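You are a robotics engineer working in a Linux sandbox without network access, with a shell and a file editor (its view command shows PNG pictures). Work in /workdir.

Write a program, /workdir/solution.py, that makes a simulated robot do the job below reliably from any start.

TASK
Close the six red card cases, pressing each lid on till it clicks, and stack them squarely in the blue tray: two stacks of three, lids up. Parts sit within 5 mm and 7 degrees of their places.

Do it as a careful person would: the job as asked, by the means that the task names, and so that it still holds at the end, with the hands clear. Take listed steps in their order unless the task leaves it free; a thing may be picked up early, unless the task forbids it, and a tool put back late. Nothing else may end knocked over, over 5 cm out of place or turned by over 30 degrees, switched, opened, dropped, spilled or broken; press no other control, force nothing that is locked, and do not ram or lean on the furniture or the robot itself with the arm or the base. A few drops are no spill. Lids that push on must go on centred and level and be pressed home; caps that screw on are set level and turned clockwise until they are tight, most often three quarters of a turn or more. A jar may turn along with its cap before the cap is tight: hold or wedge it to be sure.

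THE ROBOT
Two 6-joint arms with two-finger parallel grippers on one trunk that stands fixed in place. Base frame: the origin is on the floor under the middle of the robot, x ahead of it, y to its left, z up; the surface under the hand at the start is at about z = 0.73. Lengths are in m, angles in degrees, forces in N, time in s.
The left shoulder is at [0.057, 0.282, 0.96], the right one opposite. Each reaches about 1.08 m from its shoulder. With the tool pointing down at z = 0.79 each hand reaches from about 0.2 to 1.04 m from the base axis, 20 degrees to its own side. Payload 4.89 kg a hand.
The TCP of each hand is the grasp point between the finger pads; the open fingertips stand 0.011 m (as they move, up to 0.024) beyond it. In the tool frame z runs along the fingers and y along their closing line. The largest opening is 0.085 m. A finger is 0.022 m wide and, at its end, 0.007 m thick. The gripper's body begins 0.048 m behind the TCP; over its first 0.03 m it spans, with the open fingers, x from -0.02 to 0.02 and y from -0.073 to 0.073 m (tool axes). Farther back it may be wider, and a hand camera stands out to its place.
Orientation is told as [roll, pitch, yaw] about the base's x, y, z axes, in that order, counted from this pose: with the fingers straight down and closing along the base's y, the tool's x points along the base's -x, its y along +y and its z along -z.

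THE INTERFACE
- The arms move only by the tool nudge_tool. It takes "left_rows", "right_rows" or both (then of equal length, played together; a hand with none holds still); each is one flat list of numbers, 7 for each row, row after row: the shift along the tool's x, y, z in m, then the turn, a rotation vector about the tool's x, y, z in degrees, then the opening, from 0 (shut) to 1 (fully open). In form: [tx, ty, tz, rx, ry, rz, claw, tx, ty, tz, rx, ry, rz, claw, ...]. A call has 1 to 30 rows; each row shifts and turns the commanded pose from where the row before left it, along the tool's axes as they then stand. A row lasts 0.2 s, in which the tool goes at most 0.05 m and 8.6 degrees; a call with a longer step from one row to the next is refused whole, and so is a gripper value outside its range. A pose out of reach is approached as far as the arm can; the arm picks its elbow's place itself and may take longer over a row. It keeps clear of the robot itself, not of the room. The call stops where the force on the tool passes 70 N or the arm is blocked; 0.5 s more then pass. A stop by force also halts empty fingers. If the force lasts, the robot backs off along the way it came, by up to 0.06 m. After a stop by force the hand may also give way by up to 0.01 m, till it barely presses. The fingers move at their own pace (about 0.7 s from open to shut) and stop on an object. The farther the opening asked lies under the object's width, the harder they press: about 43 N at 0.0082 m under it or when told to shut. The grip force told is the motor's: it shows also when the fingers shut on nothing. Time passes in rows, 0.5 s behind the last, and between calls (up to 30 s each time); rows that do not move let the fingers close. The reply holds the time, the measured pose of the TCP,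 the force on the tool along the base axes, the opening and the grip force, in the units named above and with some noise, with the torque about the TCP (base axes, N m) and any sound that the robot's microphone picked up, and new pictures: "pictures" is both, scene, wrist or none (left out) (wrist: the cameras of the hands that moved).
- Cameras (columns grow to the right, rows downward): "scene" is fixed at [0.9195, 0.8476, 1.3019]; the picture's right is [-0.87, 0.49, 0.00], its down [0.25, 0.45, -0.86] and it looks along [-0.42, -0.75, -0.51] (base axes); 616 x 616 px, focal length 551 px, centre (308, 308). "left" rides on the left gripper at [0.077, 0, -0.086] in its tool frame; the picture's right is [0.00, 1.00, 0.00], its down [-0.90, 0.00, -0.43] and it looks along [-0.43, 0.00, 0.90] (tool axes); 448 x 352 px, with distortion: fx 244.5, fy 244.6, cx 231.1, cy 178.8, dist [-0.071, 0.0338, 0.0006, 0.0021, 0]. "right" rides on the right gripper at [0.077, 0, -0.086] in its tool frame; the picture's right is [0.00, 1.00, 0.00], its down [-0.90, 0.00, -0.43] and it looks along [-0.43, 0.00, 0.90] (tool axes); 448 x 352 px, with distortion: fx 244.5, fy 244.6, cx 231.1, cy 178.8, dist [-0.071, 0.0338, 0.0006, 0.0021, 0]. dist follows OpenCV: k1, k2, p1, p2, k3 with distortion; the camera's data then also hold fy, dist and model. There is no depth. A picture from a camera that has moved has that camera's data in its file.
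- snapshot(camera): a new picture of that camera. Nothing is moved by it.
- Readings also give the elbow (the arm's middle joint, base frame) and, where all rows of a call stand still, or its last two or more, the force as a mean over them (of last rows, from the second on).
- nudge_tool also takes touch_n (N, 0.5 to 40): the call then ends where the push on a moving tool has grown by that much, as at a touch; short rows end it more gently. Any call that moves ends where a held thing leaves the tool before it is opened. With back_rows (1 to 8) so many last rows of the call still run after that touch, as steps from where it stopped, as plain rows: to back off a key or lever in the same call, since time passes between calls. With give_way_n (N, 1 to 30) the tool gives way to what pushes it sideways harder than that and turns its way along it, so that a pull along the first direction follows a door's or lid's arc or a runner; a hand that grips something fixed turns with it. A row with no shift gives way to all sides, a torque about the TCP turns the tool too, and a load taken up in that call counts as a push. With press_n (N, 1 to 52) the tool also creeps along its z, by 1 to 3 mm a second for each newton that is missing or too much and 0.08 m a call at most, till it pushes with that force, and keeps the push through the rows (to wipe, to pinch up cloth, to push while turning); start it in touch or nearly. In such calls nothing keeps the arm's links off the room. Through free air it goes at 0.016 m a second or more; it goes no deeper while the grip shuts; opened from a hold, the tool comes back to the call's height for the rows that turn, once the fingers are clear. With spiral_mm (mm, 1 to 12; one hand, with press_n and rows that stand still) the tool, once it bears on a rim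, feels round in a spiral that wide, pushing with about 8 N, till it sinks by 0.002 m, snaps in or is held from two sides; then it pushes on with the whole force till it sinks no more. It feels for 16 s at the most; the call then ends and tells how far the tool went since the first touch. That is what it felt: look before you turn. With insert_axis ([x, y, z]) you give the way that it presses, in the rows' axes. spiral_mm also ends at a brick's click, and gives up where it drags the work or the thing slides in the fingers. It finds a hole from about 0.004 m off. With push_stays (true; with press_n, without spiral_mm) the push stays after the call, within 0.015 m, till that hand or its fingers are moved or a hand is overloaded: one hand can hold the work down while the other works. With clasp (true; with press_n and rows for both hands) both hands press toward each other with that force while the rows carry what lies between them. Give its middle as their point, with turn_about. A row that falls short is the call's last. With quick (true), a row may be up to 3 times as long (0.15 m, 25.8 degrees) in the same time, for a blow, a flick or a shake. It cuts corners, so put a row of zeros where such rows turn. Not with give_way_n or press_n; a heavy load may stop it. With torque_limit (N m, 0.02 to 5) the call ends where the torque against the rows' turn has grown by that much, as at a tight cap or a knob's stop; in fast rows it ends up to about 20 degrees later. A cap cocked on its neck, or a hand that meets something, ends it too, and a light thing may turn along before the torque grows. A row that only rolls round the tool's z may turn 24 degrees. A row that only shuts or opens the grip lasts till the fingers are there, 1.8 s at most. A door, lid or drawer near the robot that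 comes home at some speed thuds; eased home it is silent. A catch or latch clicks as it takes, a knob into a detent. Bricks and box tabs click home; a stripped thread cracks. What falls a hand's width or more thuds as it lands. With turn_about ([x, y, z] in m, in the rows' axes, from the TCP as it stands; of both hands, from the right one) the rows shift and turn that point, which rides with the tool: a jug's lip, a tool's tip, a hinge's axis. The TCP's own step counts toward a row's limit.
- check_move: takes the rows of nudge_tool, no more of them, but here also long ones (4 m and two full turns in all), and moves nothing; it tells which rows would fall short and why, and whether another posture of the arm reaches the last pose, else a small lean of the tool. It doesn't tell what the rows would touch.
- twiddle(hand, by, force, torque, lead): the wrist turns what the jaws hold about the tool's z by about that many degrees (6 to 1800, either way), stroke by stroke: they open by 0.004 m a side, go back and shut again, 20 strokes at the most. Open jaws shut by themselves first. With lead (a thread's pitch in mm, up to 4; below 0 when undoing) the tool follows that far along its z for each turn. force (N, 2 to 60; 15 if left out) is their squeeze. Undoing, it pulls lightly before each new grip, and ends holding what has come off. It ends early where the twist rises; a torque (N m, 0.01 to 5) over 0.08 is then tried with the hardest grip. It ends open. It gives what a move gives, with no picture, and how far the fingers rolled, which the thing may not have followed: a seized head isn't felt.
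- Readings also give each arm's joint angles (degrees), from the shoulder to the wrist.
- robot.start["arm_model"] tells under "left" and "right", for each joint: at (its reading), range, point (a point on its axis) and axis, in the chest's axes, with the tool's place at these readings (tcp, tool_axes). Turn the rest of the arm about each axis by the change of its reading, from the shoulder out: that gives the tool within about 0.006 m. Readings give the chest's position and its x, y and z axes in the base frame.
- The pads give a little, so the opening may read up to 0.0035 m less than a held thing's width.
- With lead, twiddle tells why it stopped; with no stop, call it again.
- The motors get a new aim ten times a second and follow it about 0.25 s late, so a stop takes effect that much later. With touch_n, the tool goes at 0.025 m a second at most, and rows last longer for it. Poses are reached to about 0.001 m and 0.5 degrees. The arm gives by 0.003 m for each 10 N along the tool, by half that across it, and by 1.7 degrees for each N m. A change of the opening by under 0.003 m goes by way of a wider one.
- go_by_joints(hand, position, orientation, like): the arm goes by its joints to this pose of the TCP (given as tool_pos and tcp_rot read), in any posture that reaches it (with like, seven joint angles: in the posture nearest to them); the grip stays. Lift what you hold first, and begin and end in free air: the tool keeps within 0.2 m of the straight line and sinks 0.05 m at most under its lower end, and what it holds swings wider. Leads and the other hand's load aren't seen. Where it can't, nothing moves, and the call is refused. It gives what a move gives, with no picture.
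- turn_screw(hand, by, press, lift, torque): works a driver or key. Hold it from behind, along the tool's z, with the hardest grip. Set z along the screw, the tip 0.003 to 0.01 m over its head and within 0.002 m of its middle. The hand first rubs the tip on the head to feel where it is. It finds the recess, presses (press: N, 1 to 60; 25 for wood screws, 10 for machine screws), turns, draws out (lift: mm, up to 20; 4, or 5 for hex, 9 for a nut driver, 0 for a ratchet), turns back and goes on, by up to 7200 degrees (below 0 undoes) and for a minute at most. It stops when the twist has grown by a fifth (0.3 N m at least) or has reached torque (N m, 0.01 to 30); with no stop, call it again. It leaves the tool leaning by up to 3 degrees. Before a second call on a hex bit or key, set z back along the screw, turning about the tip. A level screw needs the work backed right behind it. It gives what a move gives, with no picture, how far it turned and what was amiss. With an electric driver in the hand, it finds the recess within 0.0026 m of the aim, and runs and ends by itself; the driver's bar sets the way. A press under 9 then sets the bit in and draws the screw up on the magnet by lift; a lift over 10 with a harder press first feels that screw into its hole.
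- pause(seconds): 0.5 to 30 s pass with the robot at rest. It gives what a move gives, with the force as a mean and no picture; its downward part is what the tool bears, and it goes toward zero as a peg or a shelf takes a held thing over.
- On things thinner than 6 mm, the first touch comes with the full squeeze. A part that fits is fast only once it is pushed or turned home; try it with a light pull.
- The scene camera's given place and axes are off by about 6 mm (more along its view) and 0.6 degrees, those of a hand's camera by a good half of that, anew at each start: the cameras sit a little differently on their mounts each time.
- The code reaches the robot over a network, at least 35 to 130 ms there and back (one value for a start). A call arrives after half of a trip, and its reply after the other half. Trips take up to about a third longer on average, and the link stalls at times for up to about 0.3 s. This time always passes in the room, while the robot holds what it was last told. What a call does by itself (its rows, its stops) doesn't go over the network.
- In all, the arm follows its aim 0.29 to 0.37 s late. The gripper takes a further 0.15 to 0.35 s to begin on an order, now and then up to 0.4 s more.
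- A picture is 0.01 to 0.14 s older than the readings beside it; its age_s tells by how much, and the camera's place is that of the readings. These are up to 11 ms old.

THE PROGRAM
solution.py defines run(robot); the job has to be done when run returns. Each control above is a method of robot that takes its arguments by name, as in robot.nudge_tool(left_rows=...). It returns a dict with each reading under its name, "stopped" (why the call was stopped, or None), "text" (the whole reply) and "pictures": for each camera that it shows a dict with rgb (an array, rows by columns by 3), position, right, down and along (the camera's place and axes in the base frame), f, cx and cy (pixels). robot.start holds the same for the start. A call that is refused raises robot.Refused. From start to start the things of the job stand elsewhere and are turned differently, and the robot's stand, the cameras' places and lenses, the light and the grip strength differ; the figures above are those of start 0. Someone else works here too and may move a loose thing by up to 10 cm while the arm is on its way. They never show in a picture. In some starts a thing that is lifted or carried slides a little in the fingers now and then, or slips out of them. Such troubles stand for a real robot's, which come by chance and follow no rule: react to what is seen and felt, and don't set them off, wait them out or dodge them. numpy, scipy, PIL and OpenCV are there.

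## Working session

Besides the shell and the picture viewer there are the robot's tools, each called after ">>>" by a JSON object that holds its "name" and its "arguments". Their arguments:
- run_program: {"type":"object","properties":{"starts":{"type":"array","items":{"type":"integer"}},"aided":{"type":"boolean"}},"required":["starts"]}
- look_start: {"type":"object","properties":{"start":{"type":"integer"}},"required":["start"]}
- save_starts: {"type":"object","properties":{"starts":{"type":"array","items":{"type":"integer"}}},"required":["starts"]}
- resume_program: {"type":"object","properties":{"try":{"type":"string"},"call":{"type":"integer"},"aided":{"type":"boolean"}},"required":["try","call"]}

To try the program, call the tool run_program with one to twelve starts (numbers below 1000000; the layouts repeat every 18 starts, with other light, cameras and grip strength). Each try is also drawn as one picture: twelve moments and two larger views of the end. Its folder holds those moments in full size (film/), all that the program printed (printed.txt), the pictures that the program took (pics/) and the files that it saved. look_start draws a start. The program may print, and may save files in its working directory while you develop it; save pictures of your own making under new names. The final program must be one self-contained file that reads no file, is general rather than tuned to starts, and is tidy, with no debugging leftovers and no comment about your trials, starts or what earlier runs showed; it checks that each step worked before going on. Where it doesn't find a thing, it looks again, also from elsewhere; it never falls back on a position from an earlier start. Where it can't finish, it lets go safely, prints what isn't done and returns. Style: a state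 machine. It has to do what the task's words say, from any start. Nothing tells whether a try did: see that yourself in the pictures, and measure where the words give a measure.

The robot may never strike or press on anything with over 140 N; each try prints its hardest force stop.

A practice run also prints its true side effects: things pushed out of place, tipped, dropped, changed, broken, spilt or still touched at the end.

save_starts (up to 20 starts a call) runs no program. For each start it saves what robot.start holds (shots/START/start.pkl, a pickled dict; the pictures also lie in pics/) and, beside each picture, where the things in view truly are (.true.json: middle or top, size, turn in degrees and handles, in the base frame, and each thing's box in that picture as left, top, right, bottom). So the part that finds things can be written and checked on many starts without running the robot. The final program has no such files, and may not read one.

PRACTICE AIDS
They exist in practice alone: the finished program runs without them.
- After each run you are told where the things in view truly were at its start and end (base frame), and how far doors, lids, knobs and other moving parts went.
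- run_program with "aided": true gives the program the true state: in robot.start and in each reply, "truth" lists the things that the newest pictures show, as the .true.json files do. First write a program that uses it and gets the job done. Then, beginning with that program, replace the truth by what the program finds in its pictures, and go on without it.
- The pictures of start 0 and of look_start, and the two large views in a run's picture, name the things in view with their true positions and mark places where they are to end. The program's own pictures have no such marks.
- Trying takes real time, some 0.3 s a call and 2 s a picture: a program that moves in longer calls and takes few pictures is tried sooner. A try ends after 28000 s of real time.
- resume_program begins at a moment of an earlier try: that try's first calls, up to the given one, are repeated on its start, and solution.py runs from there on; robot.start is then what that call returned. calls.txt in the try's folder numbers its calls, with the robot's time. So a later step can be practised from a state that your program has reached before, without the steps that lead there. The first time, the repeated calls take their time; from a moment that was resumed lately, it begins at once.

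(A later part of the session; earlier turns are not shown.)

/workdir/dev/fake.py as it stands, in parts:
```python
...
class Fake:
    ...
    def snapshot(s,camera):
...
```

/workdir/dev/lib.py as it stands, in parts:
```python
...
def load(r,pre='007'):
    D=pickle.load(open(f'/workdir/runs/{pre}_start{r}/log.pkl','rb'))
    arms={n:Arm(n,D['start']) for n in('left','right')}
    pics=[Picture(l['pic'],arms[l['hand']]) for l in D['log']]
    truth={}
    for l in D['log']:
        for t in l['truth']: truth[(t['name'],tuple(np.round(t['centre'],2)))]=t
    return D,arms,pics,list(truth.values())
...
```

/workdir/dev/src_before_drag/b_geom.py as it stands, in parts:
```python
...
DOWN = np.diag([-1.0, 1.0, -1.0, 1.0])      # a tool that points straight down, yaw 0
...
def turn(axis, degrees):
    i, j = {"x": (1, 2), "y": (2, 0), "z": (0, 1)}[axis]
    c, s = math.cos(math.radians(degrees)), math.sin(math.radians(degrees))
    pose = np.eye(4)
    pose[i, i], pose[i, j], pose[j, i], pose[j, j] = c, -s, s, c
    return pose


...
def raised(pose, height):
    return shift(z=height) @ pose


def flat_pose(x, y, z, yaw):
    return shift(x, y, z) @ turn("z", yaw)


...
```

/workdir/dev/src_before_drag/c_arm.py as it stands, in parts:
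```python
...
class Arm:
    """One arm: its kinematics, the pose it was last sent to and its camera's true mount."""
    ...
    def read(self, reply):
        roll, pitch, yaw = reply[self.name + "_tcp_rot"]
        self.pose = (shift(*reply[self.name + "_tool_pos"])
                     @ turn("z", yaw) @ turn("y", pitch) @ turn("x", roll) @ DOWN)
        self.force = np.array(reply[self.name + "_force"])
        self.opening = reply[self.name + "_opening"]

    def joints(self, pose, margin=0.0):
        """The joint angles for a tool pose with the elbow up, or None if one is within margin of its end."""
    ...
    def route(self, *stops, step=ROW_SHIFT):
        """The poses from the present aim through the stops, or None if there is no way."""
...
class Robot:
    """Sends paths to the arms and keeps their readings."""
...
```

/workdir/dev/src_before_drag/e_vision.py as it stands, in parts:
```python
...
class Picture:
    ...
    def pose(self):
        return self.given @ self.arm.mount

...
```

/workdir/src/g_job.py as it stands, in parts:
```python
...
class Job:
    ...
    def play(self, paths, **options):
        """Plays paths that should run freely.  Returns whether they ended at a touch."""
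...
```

View /workdir/runs/030_start319084/film.png

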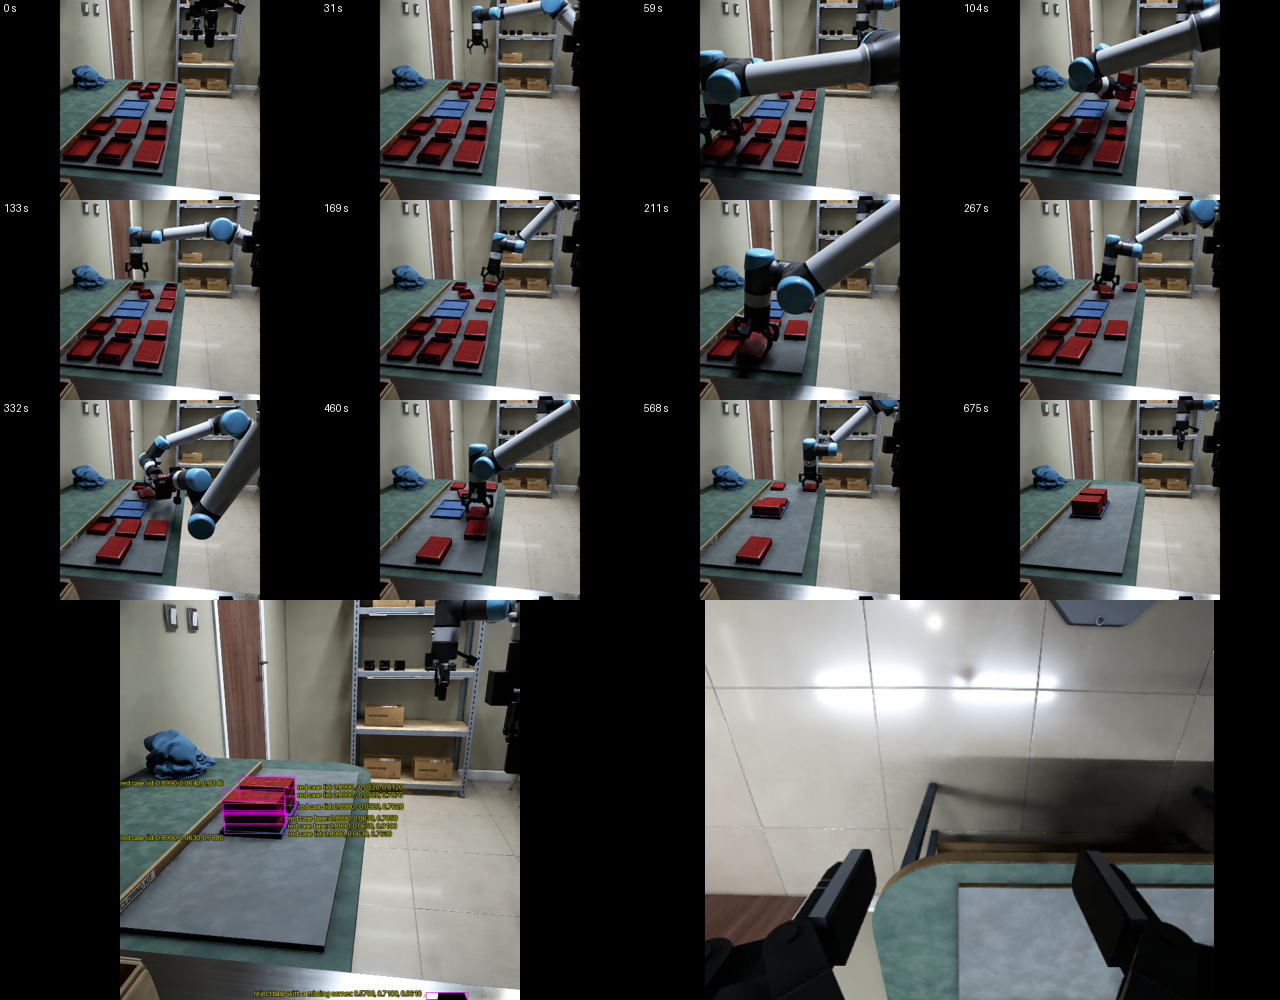

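```bash
cd /workdir && cat src/g_job.py | sed -n 1,420p
```

```text
# ----------------------------------------------------------------------------- the job

MAX_STEPS, MAX_TROUBLES = 400, 30
MAX_SURVEYS = 3                     # in a row, while something is missing
TOUCH = 3.0                         # N
# How far along the board the left and the right hand look, how far across it, from what
# distance, with what heading and with what lean.
SURVEY_LOOKS = (((0.42, 0.08), -0.05, 0.40, 0, 30), ((0.25, 0.25), -0.05, 0.40, 0, 30),
                ((0.08, 0.42), -0.05, 0.40, 0, 30), ((0.05, 0.27), -0.02, 0.29, 80, 0),
                ((0.27, 0.05), -0.02, 0.29, 80, 0), ((0.40, 0.16), -0.02, 0.29, -80, 0),
                ((0.16, 0.40), -0.02, 0.29, -80, 0))


class Trouble(Exception):
    """Something is not as it was expected to be."""


@dataclass
class Load:
    """A part in a hand.  The grasp's pose follows what the hand's camera sees."""
    part: Thing
    grasp: Grasp
    taken: Grasp            # as it was when the fingers shut
    origin: np.ndarray      # where the part was then


class Job:
    """The state machine: each state is a method that does one step and returns the next state."""

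    def __init__(self, link):
        self.link = link
        self.robot = Robot(link)
        self.world = self.planner = self.errand = None
        self.loads = {}
        self.doubts = []        # poses that a close look did not bear out
        self.calibrated = False
        self.troubles = 0
        self.placings = 0       # how often a case was set down in the tray
        self.misses = 0         # surveys in a row whose parts did not add up
        self.idle = 0           # plans in a row that found nothing to do

    def run(self):
        """Goes from state to state.  Whatever goes wrong in one leads to RECOVER."""
        state = State.FIND_BOARD
        for _ in range(MAX_STEPS):
            if state is State.FINISH or self.troubles > MAX_TROUBLES:
                break
            try:
                state = getattr(self, state.name.lower())()
            except Exception as trouble:
                print(f"{state.name}: {trouble}")
                self.troubles += 1
                state = State.RECOVER
        self.finish()

    # ------------------------------------------------------------------------ moving

    def play(self, paths, **options):
        """Plays paths that should run freely.  Returns whether they ended at a touch."""
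        if any(path is None for path in paths.values()):
            raise Trouble("out of reach")
        finished = self.robot.play(paths, **options)
        for arm, load in list(self.loads.items()):
            if arm.opening < load.grasp.width - 0.012 or self.robot.lost(arm):
                self.world.fallen.append(self.loads.pop(arm).part)
                raise Trouble(f"the {load.part.kind.name} slipped out of the {arm.name} hand")
            load.part.pose = arm.pose @ inverse(load.grasp.pose)
        if not finished and not self.robot.touched():
            raise Trouble(self.robot.reply["stopped"])
        return not finished

    def go(self, arm, *stops, **options):
        return self.play({arm: arm.route(*stops)}, **options)

    def feel(self, arm, *stops, touch=TOUCH):
        """Moves slowly through the stops.  Returns whether the hand met something on the way."""
        return self.play({arm: arm.route(*stops, step=0.0017)}, touch_n=touch)

    def settle(self, arm, goal):
        """Goes to a pose nearby, and makes up for what the move misses it by."""
        for _ in range(3):
            self.go(arm, goal)
            if np.linalg.norm(difference(arm.pose, goal)[:3]) < 0.0009:
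                break

    def grip(self, arm, opening):
        arm.claw = opening / MAX_OPENING
        self.play({arm: [arm.aim]}, rest=0)

    def way(self, arm, goal):
        """The lowest path to the goal on which the hand and its load clear everything."""
        points = gripper_points()
        if arm in self.loads:
            load = self.loads[arm]
            body = lattice(np.linspace(-HALF[0], HALF[0], 6), np.linspace(-HALF[1], HALF[1], 4), (0, HEIGHT))
            points = np.vstack([load.grasp.points, apply(inverse(load.grasp.pose), body)])
        for level in min(arm.aim[2, 3], goal[2, 3]) + np.arange(0, 0.25, 0.015):
            first, last = (raised(pose, level - pose[2, 3]) if level > pose[2, 3] else pose for pose in (arm.aim, goal))
            legs = ([] if first is arm.aim else arm.line(arm.aim, first), arm.line(first, last),
                    [] if last is goal else arm.line(last, goal))
            if None not in legs and not self.world.blocked(
                    np.array([apply(pose, points) for pose in legs[1]]), 0.011).any():
                return legs[0] + legs[0][-1:] + legs[1] + legs[1][-1:] * bool(legs[2]) + legs[2]
        return None

    def travel(self, arm, goal, **options):
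        self.play({arm: self.way(arm, goal)}, **options)

    def park(self, *arms):
        paths = {}
        for arm in arms:
            rest = flat_pose(0.45, 0.42 * arm.side, 1.0, 0) @ DOWN
            if np.linalg.norm(arm.aim[:3, 3] - rest[:3, 3]) > 0.02:
                paths[arm] = arm.route(rest) if self.world is None else self.way(arm, rest)
        if paths:
            self.play(paths, rest=0)

    # ----------------------------------------------------------------------- looking

    def look(self, arm):
        return Picture(self.link.snapshot(camera=arm.name)["pictures"][arm.name], arm)

    def look_with_both(self, poses):
        poses = {arm: pose for arm, pose in zip(self.robot.arms, poses) if pose is not None}
        if poses:
            self.play({arm: arm.route(pose) if self.world is None else self.way(arm, pose)
                       for arm, pose in poses.items()}, rest=2)
        return [self.look(arm) for arm in poses]

    def confirm(self, thing, pictures, doubt=(0.0008, 0.0003, 0, 0, 0, 0.007)):
        """Checks from close by that a thing is where it was, and refines its pose.

        A survey follows a failed check; if that finds the thing at the same place, it is believed."""
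        pictures = [picture.without([part for part in self.world.parts if part is not thing]) for picture in pictures]
        for level, yaw, reaches in ((0.002, 1, (0.005, 0.003)), (0.005, 2, (0.011, 0.006, 0.003))):
            seen = Thing(thing.kind, thing.pose)
            fit([seen], pictures, [on_the_level(level, yaw)], reaches)
            if not belied(seen, pictures):
                thing.pose = corrected(thing.pose, seen.pose, np.array(doubt))
                return
        if not any(apart(thing.pose, pose) < 0.004 for pose in self.doubts):
            self.doubts.append(thing.pose)
            raise Trouble(f"the {thing.kind.name} is not where it was")

    def look_in_hand(self, arm, picture):
        """Updates where the load sits in the hand."""
        load = self.loads[arm]
        seen = find_in_hand(load.part, picture, self.world.parts + self.world.stacked)
        if seen is not None:
            # A part that was taken level is where it should be lengthwise, and only slides down.
            lengthwise = 0 if tilt_of(load.origin) < 1.5 else 0.0007
            doubt = np.array([lengthwise, 0, 0.0009, 0, 0.015, 0])
            load.part.pose = corrected(load.part.pose @ PADS, seen.pose @ PADS, doubt) @ inverse(PADS)
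            load.grasp = replace(load.grasp, pose=inverse(load.part.pose) @ arm.pose)
        slide = difference(load.grasp.pose, load.taken.pose)
        if seen is None or np.any(np.abs(slide[[0, 2, 4]]) > [0.008, 0.0055, 0.1]):
            raise Trouble(f"the {load.part.kind.name} is no longer held as it was taken")

    def sight(self, arm, place, under, half):
        """Looks at the load, and past it at both ends of the thing under its place."""
        load, pictures = self.loads[arm], []
        higher = [case for case in self.world.stacked if case.pose[2, 3] > under.pose[2, 3] + 0.002]
        for distance in (STANDING_BACK + half, 0.09 - half):
            pose = load.grasp.behind(raised(place, HOVER), distance)
            if self.world.overhang(pose[:3, 3]) < 0.02 and (path := self.way(arm, pose @ load.grasp.pose)):
                self.play({arm: path}, rest=2)
                picture = self.look(arm)
                self.look_in_hand(arm, picture)
                pictures.append(picture.without([load.part, *higher]))
        self.confirm(under, pictures)

    def look_around(self):
        """Pictures of the whole board, from other places each time that something was amiss."""
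        board, pictures = self.world.board, []
        angle = 2.4 * (self.troubles + self.idle // 2)
        along, across = 0.02 * min(1.5 + self.misses, 5) * np.array([math.sin(angle), (math.cos(angle) - 1) / 2])
        for alongs, aside, distance, heading, lean in SURVEY_LOOKS:
            pictures += self.look_with_both([
                view_pose(arm, apply(board, [along - arm.side * out, across + aside, 0.01]),
                          distance, yaw_of(board) + 90 + heading, lean)
                for arm, out in zip(self.robot.arms, alongs)])
        return pictures

    def find_fixtures(self, pictures):
        """Fits the tray and the rail, and looks for them afresh if they were moved."""
        world = self.world
        before = world.tray.pose
        pictures = [picture.without(world.stacked) for picture in pictures]
        for thing in (world.tray, world.rail):
            fit([thing], pictures, [on_the_level(0.01, 3)], (0.012, 0.006))
            if match(thing, pictures, 0.004) < 0.6 and (found := find_one(pictures, thing.kind, world.board[:2, 3])):
                thing.pose = found.pose @ turn("z", 180 * (found.pose[:3, 0] @ thing.pose[:3, 0] < 0))
        if not self.calibrated:
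            fit([world.tray, world.rail], pictures, [on_the_level(0.01, 3)] * 2, (0.006, 0.003), self.robot.arms)
        world.follow(world.tray, before)

    def check_stacks(self, pictures):
        """Takes the cases of a stack for loose ones, from the top down to the first that shows."""
        for stack, other in itertools.permutations(self.world.stacks):
            views = [picture.without(other) for picture in pictures]
            while stack:
                top = Thing(STACKED, stack[-1].pose)
                fit([top], views, [on_the_level(0.004, 3)], (0.008, 0.004, 0.003))
                if match(top, views) > GOOD_MATCH:
                    stack[-1] = top
                    break
                self.world.parts.append(Thing(CASE, stack.pop().pose))

    def find_clear_parts(self, pictures):
        """The parts that lie by themselves, the plainest first.  At first this also calibrates the cameras."""
        fixtures = [self.world.tray, self.world.rail]
        parts = find_rectangles(pictures, LID, self.world.board[:2, 3], 2 * CASES, 0.45)
        arms = () if self.calibrated else self.robot.arms
        for reaches in ((0.012, 0.006, 0.003), (0.004, 0.003)):
            things = fixtures * (not self.calibrated) + parts
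            spreads = [on_the_level(0.01, 6) if self.world.overhang(thing.pose[:3, 3]) < -0.012 or thing in fixtures
                       else spread(0.01, 0.006, 4, 6) for thing in things]
            fit(things, pictures, spreads, reaches, arms)
            for part in parts:
                part.kind = classify(part, pictures)
        for thing in fixtures:
            thing.pose = flat_pose(*thing.pose[:2, 3], BOARD_Z, yaw_of(thing.pose))
        for part in parts:
            lay(part, pictures, self.world)
            part.kind = classify(part, pictures)
        matches, clear = {part: match(part, pictures) for part in parts}, []
        for part in sorted(parts, key=matches.get, reverse=True):
            if matches[part] > GOOD_MATCH and not any(part.overlaps(other) for other in clear):
                clear.append(part)
        return clear

    def find_parts(self, pictures):
        """The loose parts."""
        expected = 2 * CASES - self.world.closed - len(self.world.stacked)
        clear = self.find_clear_parts(pictures)
        if len(clear) >= expected:
            return clear[:expected]
        parts = self.find_piled_parts(pictures, clear, expected)
        covered = [part for part in parts if any(other.lies_on(part) for other in parts)]
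        for part in parts:
            if part not in covered:
                part.kind = classify(part, pictures)
        for part in covered:
            bases = sum(other.kind is BASE for other in parts) - (CASES - self.world.closed)
            if len(parts) == expected and bases == (1 if part.kind is BASE else -1):
                part.kind = LID if part.kind is BASE else BASE      # the count tells what does not show
        return parts

    def find_piled_parts(self, pictures, clear, expected):
        """The parts where some lie on others: the lowest are looked for where they were, and also afresh."""
        world = self.world
        lowest = [old for old in world.parts if old.lies_flat or not any(map(old.lies_on, world.parts))]
        guesses = []
        for olds, hints in ((lowest, world.parts + world.fallen), ([], [])):
            parts = [Thing(old.kind, old.pose) for old in olds]
            refit(parts, pictures)
            parts = [part for part in parts if is_red(part, pictures)]
            parts += [Thing(part.kind, part.pose) for part in clear if not any(map(part.overlaps, parts))]
            while len(parts) < expected and (part := find_another(pictures, world, parts, clear + hints)):
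                parts.append(part)
            refit(parts, pictures)
            guesses.append(parts)
        tracked, afresh = guesses
        return afresh if evidence(afresh, pictures) > evidence(tracked, pictures) + 1000 else tracked

    def mark_cases(self, parts):
        """A closed case looks like a lid: each of them is taken for the one that was nearest before.

        Returns the lids and cases that were not seen again."""
        known, seen = ([part for part in group if part.kind in (LID, CASE)]
                       for group in (self.world.parts + self.world.fallen, parts))
        distances = np.reshape([np.linalg.norm(old.pose[:3, 3] - new.pose[:3, 3]) for old in known for new in seen],
                               (len(known), len(seen)))
        olds, news = linear_sum_assignment(np.sqrt(distances))
        for old, new in zip(olds, news):
            seen[new].kind = known[old].kind
        if self.world.closed == CASES:
            for part in seen:
                part.kind = CASE
        return [old for index, old in enumerate(known) if index not in olds]

    # ------------------------------------------------------------------------ states

    def find_board(self):
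        """Looks over the table, from one place after another, till the tray and the rail show."""
        for x, y in ((0.76, 0.0), (0.6, 0.0), (0.9, 0.0), (0.7, 0.2), (0.7, -0.2)):
            pictures = self.look_with_both([view_pose(arm, (x, y + 0.2 * arm.side, BOARD_Z), 0.48, 0)
                                            for arm in self.robot.arms])
            tray = find_one(pictures, TRAY, (x, y))
            rail = tray and find_one(pictures, RAIL, tray.pose[:2, 3])
            if rail:
                self.world = World(tray, rail)
                self.planner = Planner(self.robot, self.world)
                return State.SURVEY
        print("The board with the tray is nowhere to be seen.")
        return State.FINISH

    def survey(self):
        """Finds everything anew.  What was seen is believed if it adds up to six cases."""
        world, pictures = self.world, self.look_around()
        self.find_fixtures(pictures)
        self.check_stacks(pictures)
        parts = self.find_parts([picture.without(world.stacked) for picture in pictures])
        unseen = self.mark_cases(parts)
        count = Counter(part.kind for part in parts)
        complete = (count[BASE] == count[LID] + count[UPTURNED] == CASES - world.closed
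                    and count[CASE] + len(world.stacked) == world.closed)
        self.misses = 0 if complete else self.misses + 1
        believed = complete or self.misses >= MAX_SURVEYS
        if believed:
            world.parts, world.fallen, self.calibrated = parts, [] if complete else unseen, True
            world.centre_bases()
        world.sort_stacks()
        if not believed:
            raise Trouble("the parts that show do not add up to six cases")
        return State.PLAN

    def plan(self):
        """Chooses the next errand.  Where there is none, it looks again before it ends."""
        self.errand = self.planner.next_errand()
        if self.errand is None:
            self.idle += 1
            return State.FINISH if self.done or self.idle > MAX_SURVEYS else State.SURVEY
        self.idle = 0
        return self.errand.then if self.errand.then in (State.SLIDE, State.DRAG, State.PRESS) else State.PICK

    @property
    def done(self):
        """Whether a survey after the last errand has shown both stacks complete."""
        return self.idle > 1 and len(self.world.stacked) == CASES

    def hover(self, arm, part, grasp):
        """Brings the hand over a part, checks that it is still there and sets the fingers for it."""
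        self.park(self.robot.other(arm))
        arm.claw = 1.0
        self.travel(arm, raised(part.pose @ grasp.pose, HOVER), rest=2)
        self.confirm(part, [self.look(arm)])
        if grasp.opening < MAX_OPENING:
            self.grip(arm, grasp.opening)

    def straddle(self, arm, part, grasp):
        """Brings the open fingers down beside a part."""
        for aside in (0, 0.0018, -0.0018):
            tool = grasp.pose @ shift(y=aside)
            self.settle(arm, part.pose @ raised(tool, 0.028))
            if not self.feel(arm, part.pose @ tool) or (inverse(part.pose) @ arm.pose)[2, 3] < tool[2, 3] + 0.002:
                return
        raise Trouble("a finger comes down on something")

    def slide(self):
        """Draws a part sideways with one open finger, and checks that it came along."""
        arm, part, grasp, distance = self.errand.arm, self.errand.part, self.errand.grasp, self.errand.goal
        self.hover(arm, part, grasp)
        self.straddle(arm, part, grasp)
        if self.feel(arm, drawn(part, grasp, distance), touch=8):
            raise Trouble(f"the {part.kind.name} does not slide")
        part.pose = part.pose @ shift(y=distance)
        self.go(arm, raised(part.pose @ grasp.pose, 0.004), raised(part.pose @ grasp.pose, HOVER), rest=2)
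        self.confirm(part, [self.look(arm)])
        return State.PLAN

    def drag(self):
        """Draws a part sideways with the shut fingertips on its top, and checks that it came along."""
        arm, part, grasp, distance = self.errand.arm, self.errand.part, self.errand.grasp, self.errand.goal
        self.hover(arm, part, grasp)
        self.grip(arm, 0.0)
        self.go(arm, raised(part.pose @ grasp.pose, 0.015))
        if not self.feel(arm, raised(part.pose @ grasp.pose, -0.008)):
            raise Trouble(f"the {part.kind.name} is not under the fingers")
        goal = part.pose @ shift(y=distance)
        down = [float(value) for value in -arm.aim[2, :3]]
        path = arm.route(*[arm.aim] * 5, goal @ inverse(part.pose) @ arm.aim, step=0.002)
        self.play({arm: path}, press_n=5, insert_axis=down)
        part.pose = goal
        self.go(arm, raised(arm.aim, HOVER), rest=0)
        self.grip(arm, MAX_OPENING)
        self.confirm(part, [self.look(arm)])
        return State.PLAN

    def pick(self):
        """Takes the errand's part and lifts it."""
        arm, part, grasp = self.errand.arm, self.errand.part, self.errand.grasp
        self.hover(arm, part, grasp)
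        self.straddle(arm, part, grasp)
        self.take(arm, part, grasp)
        self.world.parts.remove(part)
        self.go(arm, raised(arm.aim, HOVER), rest=0)
        return self.errand.then

    def take(self, arm, part, grasp):
        """Shuts the fingers, which bring the part's middle between them."""
        self.grip(arm, 0.0)
        if not grasp.width - (0.009 if part.kind is BASE else 0.0035) < arm.opening < grasp.width + 0.004:
            raise Trouble(f"the fingers did not close on the {part.kind.name}")
        sunk = difference(arm.pose, part.pose @ grasp.pose)
        grasp = replace(grasp, pose=grasp.pose @ shift(sunk[0], 0, sunk[2]) @ spin([0, sunk[4], 0]), margin=0)
        self.loads[arm] = Load(part, grasp, grasp, part.pose)

    def release(self, arm):
        load = self.loads.pop(arm)
        self.grip(arm, load.grasp.opening)
        return load.part

    def let_go(self, arm, pose):
        """Leaves the load, which has come to rest at this pose, and lifts the hand off it."""
        part = self.loads[arm].part
        part.pose = pose
        self.world.parts.append(part)
        self.release(arm)
        self.go(arm, raised(arm.aim, HOVER), rest=0)
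        return part

    def hand_over(self):
        """One hand rolls the upturned lid over and holds it out; the other takes it by its top."""
        giver, taker = self.errand.arm, self.robot.other(self.errand.arm)
        meeting = self.planner.meeting(giver, self.loads[giver].grasp)
        if meeting is None:
            raise Trouble("the hands cannot meet")
        _, giving, grasp = meeting
```

```bash
cd /workdir && sed -n 420,640p src/g_job.py
```

```text
        _, giving, grasp = meeting
        self.travel(giver, giving)
        lid = Thing(LID, self.loads[giver].part.pose @ TURN_OVER)
        taker.claw = 1.0
        self.travel(taker, lid.pose @ grasp.pose @ shift(z=-0.09))
        self.go(taker, lid.pose @ grasp.pose @ shift(z=-HOVER), rest=2)
        lid = find_offered(lid, self.look(taker).without(self.world.parts))
        if lid is None:
            raise Trouble("the lid is not where the other hand should hold it")
        self.straddle(taker, lid, grasp)
        self.take(taker, lid, grasp)
        self.release(giver)
        self.go(giver, giver.aim @ shift(z=-0.08), rest=0)
        self.park(giver)
        if any(self.planner.seats(taker, self.loads[taker].grasp, taker.aim)):
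            return State.CLOSE
        self.errand.goal = None
        return State.MOVE

    def close(self):
        """Hooks the held lid over a corner of a base and lowers it; if it sticks, it tries another corner."""
        (arm, load), = self.loads.items()
        seat = cheapest(self.planner.seats(arm, load.grasp, arm.aim))
        if seat is None:
            raise Trouble("no base is within reach")
        _, base, end = seat
        clicks = self.robot.clicks
        for attempt in range(4):
            self.sight(arm, base.pose @ turn("z", end), base, HALF[0])
            ways = self.planner.hookings(arm, load.grasp, base, end)
            if not ways:
                raise Trouble("the base is out of reach")
            above, *way = ways[attempt % len(ways)]
            tool = base.pose @ flat_pose(0, 0, LID_ON, end) @ load.grasp.pose
            self.go(arm, raised(above, 0.01))
            self.settle(arm, above)
            if not any(self.feel(arm, pose, touch=4.5) for pose in way):
                self.feel(arm, raised(tool, -0.003))
            if arm.pose[2, 3] < tool[2, 3] + 0.005:
                return self.push_home(arm, base, clicks)
            self.go(arm, raised(arm.aim, 0.02), rest=0)
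        raise Trouble("the lid does not go on")

    def push_home(self, arm, base, clicks):
        """Pushes the lid down till it clicks.  One that does not is left to the fingertips."""
        start = arm.aim
        for depth in (0.0055, 0.0075):
            if self.robot.clicks == clicks:
                self.play({arm: arm.route(raised(start, -depth), step=0.0015)}, rest=3)
        self.go(arm, arm.pose, rest=0)
        lid = self.let_go(arm, raised(base.pose, LID_ON + 0.002))
        if self.robot.clicks > clicks:
            self.world.join(lid, base)
        return State.PLAN

    def press(self):
        """Presses on a lid that has sunk onto its base, till it clicks or is felt to be home."""
        arm, lid, grasp, base = self.errand.arm, self.errand.part, self.errand.grasp, self.errand.goal
        self.hover(arm, lid, grasp)
        self.grip(arm, 0.0)
        home = flat_pose(*lid.pose[:2, 3], base.pose[2, 3] + LID_ON, yaw_of(lid.pose))
        clicks, gaps = self.robot.clicks, []
        for along in (0, -0.035, 0.035):
            if self.robot.clicks == clicks:
                tool = home @ shift(along) @ grasp.pose
                self.go(arm, raised(tool, 0.022))
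                self.feel(arm, raised(tool, -0.014), touch=22)
                gaps.append(arm.pose[2, 3] - tool[2, 3])
                self.go(arm, raised(tool, 0.03), rest=0)
        if min(gaps) < -0.008:
            raise Trouble("there is no lid on the base")
        if self.robot.clicks > clicks or max(gaps) < 0.002:
            base.pose = raised(home, -LID_ON)
            self.world.join(lid, base)
        else:
            lid.pose = raised(home, 0.008)
        return State.PLAN

    def lower(self, arm, tool, slack, touch=TOUCH):
        """Lowers the load till it touches.  Returns whether that is at most slack above this pose."""
        if path := self.way(arm, raised(tool, 0.036 + slack)):
            self.play({arm: path})
            self.settle(arm, raised(tool, 0.006 + 2 * slack))
            if self.feel(arm, raised(tool, -0.007), touch=touch) and arm.pose[2, 3] < tool[2, 3] + slack:
                return True
            self.go(arm, raised(tool, 0.036 + slack), rest=0)
        return False

    def put_down(self, arm, goal=None):
        """Sets the load down at the goal, or else wherever there is room.

        The push is enough to level a part that has swung between the pads."""
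        load, tried = self.loads[arm], []
        while len(tried) < 5:
            if goal is None or tried:
                goal = self.planner.refuge(arm, load.taken, load.origin, tried)
            if goal is None:
                break
            if self.lower(arm, goal @ load.taken.pose, 0.016, touch=8):
                self.let_go(arm, goal)
                return
            tried.append(goal)
        self.feel(arm, raised(arm.aim, TABLE_Z - load.part.pose[2, 3]))
        self.world.fallen.append(self.release(arm))
        raise Trouble("there was no free spot to set the part down")

    def move(self):
        """Sets the held part down at the errand's goal."""
        arm, = self.loads
        self.put_down(arm, self.errand.goal)
        return State.PLAN

    def stack(self):
        """Sets the held case down in its pocket or on the case below, and checks how it sits."""
        (arm, load), = self.loads.items()
        choice = cheapest(self.planner.pockets(arm, load.grasp, arm.aim))
        if choice is None:
            raise Trouble("no pocket is within reach")
        _, pocket, end = choice
        world, stack = self.world, self.world.stacks[pocket]
        under, half = (stack[-1], HALF[0]) if stack else (world.tray, TRAY.half[1])
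        for along in (0, 0) if stack else (0, 0, 0.0015, -0.0015, 0.003, -0.003):
            before = under.pose
            self.sight(arm, world.place(pocket, len(stack)) @ turn("z", end), under, half)
            world.follow(under, before)
            place = world.place(pocket, len(stack)) @ turn("z", end)
            tool = place @ shift(along) @ load.grasp.pose @ shift(*-arm.drift)
            if self.lower(arm, tool, 0.004):
                self.square(arm, tool)
                self.let_go(arm, place)
                world.sort_stacks()
                self.check_top(arm, pocket, tool)
                return State.PLAN
        raise Trouble("the case does not come to rest at its place")

    def square(self, arm, tool):
        """Sets a load that has come down beside its place down again."""
        for _ in range(3):
            if apart(arm.pose, tool) > 0.0011:
                down = raised(tool, arm.pose[2, 3] - tool[2, 3])
                self.feel(arm, raised(arm.aim, 0.002), raised(down, 0.002), raised(down, -0.004))

    def check_top(self, arm, pocket, tool):
        """Measures, in one picture, how the case that was just stacked sits.  One that is off is stacked anew."""
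        world, stack = self.world, self.world.stacks[pocket]
        view = view_pose(arm, apply(stack[-1].pose, [0, 0, CASE_HEIGHT]), 0.22, yaw_of(arm.aim) + 180)
        if view is not None:
            self.travel(arm, view, rest=2)
        picture, before, doubt = self.look(arm), world.tray.pose, (0.0001, 0.0001, 0, 0, 0, 0.003)
        self.confirm(world.tray, [picture.without(world.stacked)], doubt)
        world.follow(world.tray, before)
        self.confirm(stack[-1], [picture], doubt)
        place = world.place(pocket, len(stack) - 1)
        arm.drift += np.clip(0.5 * (stack[-1].pose - place)[:2, 3] @ tool[:2, :3], -0.0015, 0.0015)
        self.placings += 1
        slack = 0.0025 if self.placings < 2 * CASES else SLACK
        step = apart(stack[-1].pose, stack[-2].pose) if len(stack) > 1 else 0.0
        if not stack[-1].sits_at(place, slack) or step > slack + 0.0006:
            world.parts.append(Thing(CASE, stack.pop().pose))

    def recover(self):
        """Frees and empties the hands, so that everything can be looked at afresh."""
        if self.errand is not None:
            self.planner.failures.append(self.errand)
            self.errand = None
        self.empty_hands()
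        return State.FIND_BOARD if self.world is None else State.SURVEY

    def empty_hands(self):
        """Draws an empty hand back from whatever it is at, and sets a load down."""
        for arm in self.robot.arms:
            if arm not in self.loads:
                if arm.claw < 1:
                    self.grip(arm, min(MAX_OPENING, arm.opening + 0.016))
                if arm.aim[2, 3] < 0.93 and (path := arm.route(arm.aim @ shift(z=-0.05))):
                    self.play({arm: path}, rest=0)
                arm.claw = 1.0
        for arm in list(self.loads):
            self.park(self.robot.other(arm))
            self.put_down(arm)

    def finish(self):
        """Lets go, takes the hands away and tells what is done and what is not."""
        try:
            self.empty_hands()
            self.park(*self.robot.arms)
        except Exception as trouble:
            print(f"FINISH: {trouble}")
        if self.world is None:
            print("Not done: no case is closed or stacked.")
        elif self.done:
            print("Done: six closed cases stand in the tray, in two stacks of three.")
        else:
            print(f"Not done: of the {CASES} cases, {CASES - self.world.closed} still to close "
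                  f"and {CASES - len(self.world.stacked)} still to stack.")


def run(robot):
    Job(robot).run()
```

```bash
cd /workdir && ls dev; cat dev/build.sh; cat dev/rec.py; cat dev/logs.sh; ls runs | tail -80 | tr '\n' ' '; ls runs/025_start1001
```

```text
b2.py
b3.py
b4.py
b5.py
base0.py
base1.py
bench.py
build.sh
c1.py
c2.py
c3.py
c4.py
c5.py
c6.py
c7.py
c9.py
chk.py
collect.py
d1.py
d2.py
d3.py
d4.py
d5.py
d6.py
d7.py
dbg.py
drop.py
e1.py
e2.py
e3.py
e4.py
ed.py
expo.py
fake.py
grip_geo.py
h1.py
jam.py
kin.py
lay.py
layouts.pkl
lean.py
lib.py
logs.sh
m1.py
m2.py
mont.py
mont2.py
mont3.py
p1.py
p2.py
p3.py
p4.py
p5.py
p6.py
p7.py
p8.py
perch.py
ps.py
r1.py
r2.py
r3.py
rec.py
rp.py
s1.py
s2.py
s3.py
s4.py
s5.py
s6.py
seg.py
seq.sh
sh.sh
src_before_drag
tr.py
v.py
v1.py
v10.py
v2.py
v3.py
v4.py
v5.py
v6.py
v7.py
v8.py
v9.py
x1.py
cd /workdir; cat src/*.py > solution.py; for f in $2 $3; do cat dev/$f.py >> solution.py; done; if [ "$1" = rec ]; then cat dev/rec.py >> solution.py; fi; python3 -m py_compile solution.py; rm -rf __pycache__; wc -l solution.py


import pickle as _pickle, traceback as _tb, time as _time
class _Rec:
    def __init__(s, r): s.r=r; s.start=r.start; s.Refused=r.Refused; s.log=[]; s.t0=_time.time()
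    def __getattr__(s, name):
        def call(**kw):
            if len(s.log)>1300 or _time.time()-s.t0>3000: raise RuntimeError('practice limit')
            try: rep=getattr(s.r,name)(**kw)
            except s.r.Refused as e:
                s.log.append((name,kw,str(e))); raise
            keep=dict(rep); keep['pictures']={c:dict(p,rgb=cv2.imencode('.png',p['rgb'])[1]) for c,p in (rep.get('pictures') or {}).items()}
            s.log.append((name,kw,keep)); return rep
        return call
def run(robot):
    rec=_Rec(robot)
    try: Job(rec).run()
    except Exception: print(_tb.format_exc()[-900:])
    finally: _pickle.dump(dict(start=robot.start,log=rec.log),open('rec.pkl','wb'))
# logs.sh PATTERN : replays tries two at a time; per-call logs to /tmp/lNN.txt, checks to chk.pkl
cd /workdir; export OMP_NUM_THREADS=1
for p in "$@"; do ls -d runs/$p; done | sed 's/runs.//' | xargs -P2 -I{} timeout 900 python3 dev/c1.py {}
021_start147 021_start149 021_start150 021_start152 021_start155 021_start159 021_start160 022_start163 022_start164 022_start166 022_start168 022_start170 022_start173 022_start177 022_start178 023_start180 023_start181 023_start182 023_start183 023_start184 023_start185 023_start186 023_start187 023_start188 024_start189 024_start190 024_start191 024_start192 024_start193 024_start194 024_start195 024_start196 024_start197 025_start1001 025_start10018 025_start11020 025_start12022 025_start2003 025_start3005 025_start4007 025_start5009 025_start6011 025_start7012 025_start8014 025_start9016 026_start10018 026_start206 026_start209 027_start209 027_start211 028_start216 028_start217 028_start218 028_start219 028_start220 028_start221 028_start222 028_start223 028_start224 029_start225 029_start226 029_start227 029_start228 029_start229 029_start230 029_start231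 029_start232 029_start233 030_start20003 030_start208079 030_start31010 030_start319084 030_start42018 030_start430093 030_start53025 030_start541106 030_start64031 030_start75047 030_start86052 030_start97068 calls.txt
film.png
printed.txt
rec.pkl
solution.py
```

```bash
cd /workdir && cp solution.py dev/final_v30.py && tail -3 runs/030_start319084/calls.txt && ls runs/030_start319084/pics | tail -12 && cat > solution.py <<'E'
import pickle
def run(robot):
    r = robot.snapshot(camera="scene")
    for t in r["truth"]:
        print(t)
    print(r["text"])
E
grep -n "Trouble\|snap" dev/c1.py | head; python - <<'E'
import pickle,collections
import glob
c=collections.Counter()
for f in sorted(glob.glob('/workdir/runs/02[345]_*/rec.pkl')):
    L=pickle.load(open(f,'rb'))['log']
    n=0
    for name,kw,r in L:
        if isinstance(r,dict):
            for l in r['text'].splitlines():
                if l.startswith('heard'):
                    c[l]+=1; n+= 'snap' in l
    print(f.split('/')[-2],n,end='; ')
print()
for k,v in c.most_common(40): print(v,k)
E
```

```text
395 671.6 s snapshot
396 671.7 s snapshot
397 675.4 s nudge_tool
435_left.json
435_left.png
436_right.json
436_right.png
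439_left.json
439_left.png
440_right.json
440_right.png
442_left.json
442_left.png
443_right.json
443_right.png
10:        if name=='snapshot': last['i']=i; print(i,where(),'pic',kw['camera'],file=LOG)
025_start1001 6; 025_start11020 6; 025_start12022 6; 025_start2003 6; 025_start3005 6; 025_start4007 6; 025_start5009 6; 025_start6011 6; 025_start7012 6; 025_start8014 6; 025_start9016 6; 
66 heard: snap
```

>>> {"name": "resume_program", "arguments": {"try": "030_start319084", "call": 397, "aided": true}}

```text
start 319084: the program ran to its end; ended at 675 s after 1 calls; force stops 0; side effects: none; picture: runs/031_start319084/film.png
truly, at the start (base frame, m): red case base middle [0.741, 0.21, 0.753], turned -87.0 degrees; red case base middle [0.853, 0.367, 0.753], turned 87.0 degrees; red case base middle [0.966, 0.205, 0.753], turned -92.0 degrees; red case base middle [0.74, -0.357, 0.753], turned -93.0 degrees; red case base middle [0.87, -0.202, 0.753], turned 112.0 degrees; red case base middle [0.966, -0.355, 0.753], turned -88.0 degrees; red case lid middle [0.738, 0.367, 0.753], turned -92.0 degrees; red case lid middle [0.853, 0.208, 0.753], turned 92.0 degrees; red case lid middle [0.967, 0.365, 0.753], turned -88.0 degrees; red case lid middle [0.739, -0.198, 0.753], turned -88.0 degrees; red case lid middle [0.853, -0.357, 0.753], turned -93.0 degrees; red case lid middle [0.735, -0.048, 0.753], turned -94.0 degrees
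truly, at the end (base frame, m): red case base middle [0.899, 0.063, 0.785], turned 180.0 degrees; red case base middle [0.899, 0.065, 0.81], turned 0.0 degrees; red case base middle [0.898, 0.064, 0.759], turned 180.0 degrees; red case base middle [0.898, -0.052, 0.759], turned -180.0 degrees; red case base middle [0.899, -0.052, 0.809], turned 0.0 degrees; red case lid middle [0.899, 0.064, 0.814], turned 180.0 degrees; red case lid middle [0.898, 0.063, 0.763], turned 0.0 degrees; red case lid middle [0.899, -0.052, 0.812], turned 0.0 degrees; red case lid middle [0.899, -0.052, 0.787], turned 0.0 degrees; red case lid middle [0.899, 0.063, 0.788], turned 180.0 degrees; red case lid middle [0.898, -0.052, 0.762], turned 0.0 degrees; reject base with a missing corner middle [0.57, 0.71, 0.861], turned 98.0 degrees
{'name': 'red case base', 'centre': [0.899, 0.063, 0.785], 'size': [0.125, 0.08, 0.022], 'yaw': 180.0, 'tilt': 0, 'foot_top_z': [0.774, 0.797]}
{'name': 'red case base', 'centre': [0.899, 0.065, 0.81], 'size': [0.125, 0.08, 0.022], 'yaw': 0.0, 'tilt': 0, 'foot_top_z': [0.799, 0.822]}
{'name': 'red case base', 'centre': [0.898, 0.064, 0.759], 'size': [0.125, 0.08, 0.022], 'yaw': 180.0, 'tilt': 0, 'foot_top_z': [0.748, 0.77]}
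{'name': 'red case base', 'centre': [0.899, -0.052, 0.784], 'size': [0.125, 0.08, 0.022], 'yaw': 0.0, 'tilt': 0, 'foot_top_z': [0.773, 0.795]}
{'name': 'red case base', 'centre': [0.898, -0.052, 0.759], 'size': [0.125, 0.08, 0.022], 'yaw': -180.0, 'tilt': 0, 'foot_top_z': [0.748, 0.77]}
{'name': 'red case base', 'centre': [0.899, -0.052, 0.809], 'size': [0.125, 0.08, 0.022], 'yaw': 0.0, 'tilt': 0, 'foot_top_z': [0.798, 0.82]}
{'name': 'red case lid', 'centre': [0.899, 0.064, 0.814], 'size': [0.125, 0.08, 0.022], 'yaw': 180.0, 'tilt': 0, 'foot_top_z': [0.803, 0.825]}
{'name': 'red case lid', 'centre': [0.898, 0.063, 0.763], 'size': [0.125, 0.08, 0.022], 'yaw': 0.0, 'tilt': 0, 'foot_top_z': [0.752, 0.774]}
{'name': 'red case lid', 'centre': [0.899, -0.052, 0.812], 'size': [0.125, 0.08, 0.022], 'yaw': 0.0, 'tilt': 0, 'foot_top_z': [0.801, 0.823]}
{'name': 'red case lid', 'centre': [0.899, -0.052, 0.787], 'size': [0.125, 0.08, 0.022], 'yaw': 0.0, 'tilt': 0, 'foot_top_z': [0.776, 0.798]}
{'name': 'red case lid', 'centre': [0.899, 0.063, 0.788], 'size': [0.125, 0.08, 0.022], 'yaw': 180.0, 'tilt': 0, 'foot_top_z': [0.777, 0.799]}
{'name': 'red case lid', 'centre': [0.898, -0.052, 0.762], 'size': [0.125, 0.08, 0.022], 'yaw': 0.0, 'tilt': 0, 'foot_top_z': [0.751, 0.773]}
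{'name': 'reject base with a missing corner', 'centre': [0.57, 0.71, 0.861], 'size': [0.125, 0.08, 0.022], 'yaw': 98.0, 'tilt': 0, 'foot_top_z': [0.85, 0.872]}
taken
```

```bash
cd /workdir && cat src/*.py > solution.py && cat >> solution.py <<'E'


def run(robot):
    import pickle
    st = dict(robot.start)
    if "arm_model" not in st:
        st["arm_model"] = pickle.load(open('/workdir/runs/025_start1001/rec.pkl','rb'))['start']['arm_model']
        robot.start.update(st)
    R = Robot(robot)
    arm = R.arms[0]
    def show(tag):
        r = robot.snapshot(camera="scene")
        print(tag, [(t['name'][9:], t['centre'], t['foot_top_z']) for t in sorted(r["truth"], key=lambda t: t['centre'][2]) if t['name'].startswith('red') and t['centre'][1] > 0])
    arm.claw = 0.0
    for dx, dy in ((0, 0), (0, 0.028), (0, -0.028)):
        top = flat_pose(0.899 + dx, 0.064 + dy, 0.825 + 0.024, 0) @ DOWN
        R.play({arm: arm.route(raised(top, 0.05), raised(top, 0.015))})
        R.play({arm: arm.route(raised(top, -0.02), step=0.0017)}, touch_n=25)
        print(dx, dy, R.clicks, arm.pose[2, 3], arm.force)
        R.play({arm: arm.route(raised(top, 0.09))})
        show('after')
E
```

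```text
(no output)
```

>>> {"name": "resume_program", "arguments": {"try": "030_start319084", "call": 397, "aided": true}}

```text
start 319084: the program crashed; ended at 675 s after 0 calls; force stops 0; side effects: none; picture: runs/032_start319084/film.png
truly, at the start (base frame, m): red case base middle [0.741, 0.21, 0.753], turned -87.0 degrees; red case base middle [0.853, 0.367, 0.753], turned 87.0 degrees; red case base middle [0.966, 0.205, 0.753], turned -92.0 degrees; red case base middle [0.74, -0.357, 0.753], turned -93.0 degrees; red case base middle [0.87, -0.202, 0.753], turned 112.0 degrees; red case base middle [0.966, -0.355, 0.753], turned -88.0 degrees; red case lid middle [0.738, 0.367, 0.753], turned -92.0 degrees; red case lid middle [0.853, 0.208, 0.753], turned 92.0 degrees; red case lid middle [0.967, 0.365, 0.753], turned -88.0 degrees; red case lid middle [0.739, -0.198, 0.753], turned -88.0 degrees; red case lid middle [0.853, -0.357, 0.753], turned -93.0 degrees; red case lid middle [0.735, -0.048, 0.753], turned -94.0 degrees
truly, at the end (base frame, m): red case base middle [0.899, 0.063, 0.785], turned 180.0 degrees; red case base middle [0.899, 0.065, 0.81], turned 0.0 degrees; red case base middle [0.898, 0.064, 0.759], turned 180.0 degrees; red case base middle [0.899, -0.052, 0.784], turned 0.0 degrees; red case base middle [0.899, -0.052, 0.809], turned 0.0 degrees; red case lid middle [0.899, 0.064, 0.814], turned 180.0 degrees; red case lid middle [0.898, 0.063, 0.763], turned 0.0 degrees; red case lid middle [0.899, -0.052, 0.812], turned 0.0 degrees; red case lid middle [0.899, -0.052, 0.787], turned 0.0 degrees; red case lid middle [0.899, 0.063, 0.788], turned 180.0 degrees; red case lid middle [0.898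, -0.052, 0.762], turned 0.0 degrees; reject base with a missing corner middle [0.57, 0.71, 0.861], turned 98.0 degrees
Traceback (most recent call last):
  File "solution.py", line 1935, in run
    R.play({arm: arm.route(raised(top, 0.05), raised(top, 0.015))})
    ~~~~~~^^^^^^^^^^^^^^^^^^^^^^^^^^^^^^^^^^^^^^^^^^^^^^^^^^^^^^^^^
  File "solution.py", line 248, in play
    count = max(len(poses) for poses in paths.values()) + rest
            ~~~^^^^^^^^^^^^^^^^^^^^^^^^^^^^^^^^^^^^^^^^
  File "solution.py", line 248, in <genexpr>
    count = max(len(poses) for poses in paths.values()) + rest
                ~~~^^^^^^^
TypeError: object of type 'NoneType' has no len()
```

```bash
cd /workdir && python - <<'E'
import pickle
exec(open('dev/final_v30.py').read())
st=pickle.load(open('/workdir/runs/025_start1001/rec.pkl','rb'))['start']
a=Arm('left',st)
for z in (0.83,0.85,0.87,0.9,0.95):
    print(z,a.joints(flat_pose(0.899,0.064,z,0)@DOWN))
print(a.joints(flat_pose(0.45,0.42,1.0,0)@DOWN))
print(st['chest position'], st['chest axes'], a.root)
E
sed -n 1,140p src/f_plan.py
```

```text
0.83 [14.53281218 74.49657526 15.72352877 90.22010403 90.         14.53281218]
0.85 [14.53281218 74.76579097 12.24821926 87.01401023 90.         14.53281218]
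0.87 None
0.9 None
0.95 None
[-20.09778912 -14.07082337 123.46868502 109.39786165  90.
 -20.09778912]
[-0.0001, -0.0001, 0.96] [[1.0, -0.0002, 0.0], [0.0002, 1.0, 0.0], [0.0, 0.0, 1.0]] [0.0599 0.4199 0.96  ]

# ---------------------------------------------------------------------------- planning

HOVER = 0.047                       # how far above its grasp a hand waits and looks
STANDING_BACK = 0.071               # from this far behind a thing's end, a held part lets that end be seen
CAMERA_EDGES = ((0.062, -0.093), (0.091, -0.079), (0.101, -0.1))       # x and z in the tool's frame
MAX_OVERHANG = 0.014                # a part that stands out no farther over the board's edge lies firmly
MAX_DETOURS = 16
TURN_OVER = shift(z=HEIGHT) @ turn("y", 180)
# The way of a lid's leading corner onto its base: how far outside the base's corner, how high,
# and whether the lid is tilted.  The lid hooks the corner, draws it a little to square the base,
# comes level over the other walls and goes back to the middle.
HOOKING = ((0.0035, 0.027, True), (0.0035, 0.013, True), (-0.0022, 0.013, True),
           (-0.0052, 0.015, False), (0.0009, 0.014, False))


class State(Enum):
    """The steps of the job; each is done by the method of Job that has its name."""
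    FIND_BOARD = auto()
    SURVEY = auto()
    PLAN = auto()
    SLIDE = auto()
    DRAG = auto()
    PICK = auto()
    HAND_OVER = auto()
    CLOSE = auto()
    PRESS = auto()
    MOVE = auto()
    STACK = auto()
    RECOVER = auto()
    FINISH = auto()


def tip_depth(opening):
    """How far the fingertips stand beyond the TCP."""
    return 0.0235 - 0.0125 * (opening / MAX_OPENING) ** 3


def both(*values):
    return [sign * value for value in values for sign in (-1, 1)]


def gripper_points(opening=MAX_OPENING, width=MAX_OPENING):
    """Points on the gripper and its camera, in the tool's frame, as it shuts from opening to width."""
    tip, inner = tip_depth(width), opening / 2
    return np.vstack([
        lattice((-0.011, 0, 0.011), both(inner, inner + 0.0063), np.linspace(tip - 0.036, tip, 5)),
        lattice((-0.0085, 0, 0.0085), both(inner + 0.011, inner + 0.0153), np.linspace(tip - 0.0075, tip - 0.03, 4)),
        lattice(np.linspace(-0.014, 0.014, 5), both(inner + 0.024), [-0.031]),
        lattice(np.linspace(-0.02, 0.02, 5), np.linspace(-0.073, 0.073, 13), [-0.045]),
        lattice((-0.02, 0.02), np.linspace(-0.073, 0.073, 7), [-0.07]),
        lattice((-0.042, 0.042), np.linspace(-0.042, 0.042, 5), (-0.093, -0.13, -0.17)),
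        *(lattice([x], (-0.016, 0, 0.016), [z]) for x, z in CAMERA_EDGES)])


@dataclass(eq=False)
class Grasp:
    """A way to hold a part."""
    pose: np.ndarray        # of the tool, in the part's frame
    opening: float          # of the fingers on their way there
    width: float            # of what they close on
    cost: float
    margin: float = 0.0015  # of room round the gripper, for a grasp that turns out a little different

    def __post_init__(self):
        self.points = gripper_points(self.opening, self.width)

    def behind(self, pose, distance):
        """The held part's pose moved along its length, away from the end that the camera is over."""
        return pose @ shift(-distance * np.sign(self.pose[0, 0]))


def make_grasp(spot, tilt, lowest, width, cost):
    """A grasp at this spot of a part, leaning by tilt, with the fingertips this far above its foot."""
    lean = math.radians(abs(tilt))
    height = lowest + tip_depth(width) * math.cos(lean) + 0.011 * math.sin(lean)
    return Grasp(spot @ shift(z=height) @ turn("y", tilt) @ DOWN, min(MAX_OPENING, width + 0.016), width, cost)


def span_grasps(heights, offsets, tilts):
    """Grasps across a part's width; the deep, upright and central ones hold best."""
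    return [make_grasp(turn("z", end) @ shift(offset), tilt, lowest, 2 * HALF[1],
                       lowest / 0.003 + abs(tilt) / 15 + (tilt < -20) + abs(offset) / 0.02)
            for lowest, end, offset, tilt in itertools.product(heights, (0, 180), offsets, tilts)]


def wall_grasps():
    """Grasps on one wall of an open part.  Near the end of an arm's reach only a narrow range of leans will do."""
    return [make_grasp(turn("z", side) @ shift(HALF[side % 180 // 90] - 0.0028) @ turn("z", way),
                       tilt, 0.007, 0.002, cost)
            for side, way, (tilt, cost) in itertools.product(
                (0, 90, 180, 270), (-90, 90), ((0, 10), (25, 11.7), (45, 13), (36, 18), (50, 18)))]


def sliding_grasps(way):
    """The open fingers astride a part's top edges, high enough to pass over the rail.

    One of them is to draw the part this way along its y; the hand may lean the same way."""
    return [make_grasp(turn("z", 90 + 90 * way) @ shift(0, MAX_OPENING / 2, lowest) @ turn("x", lean)
                       @ shift(0, -MAX_OPENING / 2) @ turn("z", end) @ shift(-0.0045 * np.sign(tilt)),
                       tilt, 0, MAX_OPENING, lean / 3 + 3 * abs(tilt))
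            for end, tilt, (lean, lowest) in itertools.product(
                (0, 180), (0, -28, 28), ((0, 0.0182), (4, 0.0173), (8, 0.0165)))]


OFFSETS, TILTS = (0, -0.02, 0.02, -0.038, 0.038), (0, -15, 15, -28, 28, 42)
LEVEL_GRASPS = span_grasps((0.004, 0.007), [0], [0])
GIVING_GRASPS = span_grasps([0.003], [0.038], (42, 32))
STACKING_GRASPS = span_grasps((0.005, 0.0118), OFFSETS[:3], TILTS[:5])
MOVING_GRASPS = span_grasps((0.0055, 0.0125), OFFSETS, TILTS)
PRESSING_GRASPS = [make_grasp(turn("z", end), tilt, HEIGHT, 0, abs(tilt) / 5)
                   for end, tilt in itertools.product((0, 90, 180, 270), TILTS)]
WALL_GRASPS = wall_grasps()
SLIDING_GRASPS = {way: sliding_grasps(way) for way in (-1, 1)}


def drawn(part, grasp, distance):
    """The tool's pose once a finger has drawn the part this far along its y."""
    gap = MAX_OPENING / 2 - HALF[1] + (0.0032 if part.kind is BASE else 0.0005)
    return part.pose @ shift(y=distance + math.copysign(gap, distance)) @ grasp.pose


@dataclass
class Errand:
    """Which arm takes which part how, and the state that deals with the part then."""
    cost: float
    arm: Arm
    part: Thing
    grasp: Grasp
    then: State
    goal: object = None


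def cheapest(options):
    return min(options, key=lambda option: option[0], default=None)


def effort(arm, start, goal):
    """About how many seconds a move takes."""
    first, last = arm.joints(start), arm.joints(goal)
```

```bash
cd /workdir && python - <<'E'
import pickle
exec(open('dev/final_v30.py').read())
st=pickle.load(open('/workdir/runs/025_start1001/rec.pkl','rb'))['start']
a=Arm('left',st)
for t in (-20,20):
  for z in (0.83,0.95):
    print(t,z,a.joints(flat_pose(0.899,0.036,z,0)@turn('y',t)@DOWN))
E
sed -i 's/0.825 + 0.024, 0) @ DOWN/0.825 + 0.026, 0) @ turn("y", -20) @ DOWN/' solution.py
```

```text
-20 0.83 [ 17.82555293  61.93847011  48.23359251 129.28311545  96.00983501
  16.81296091]
-20 0.95 [ 17.82555293  56.4538837   40.89072004 116.45565657  96.00983501
  16.81296091]
20 0.83 None
20 0.95 None
```

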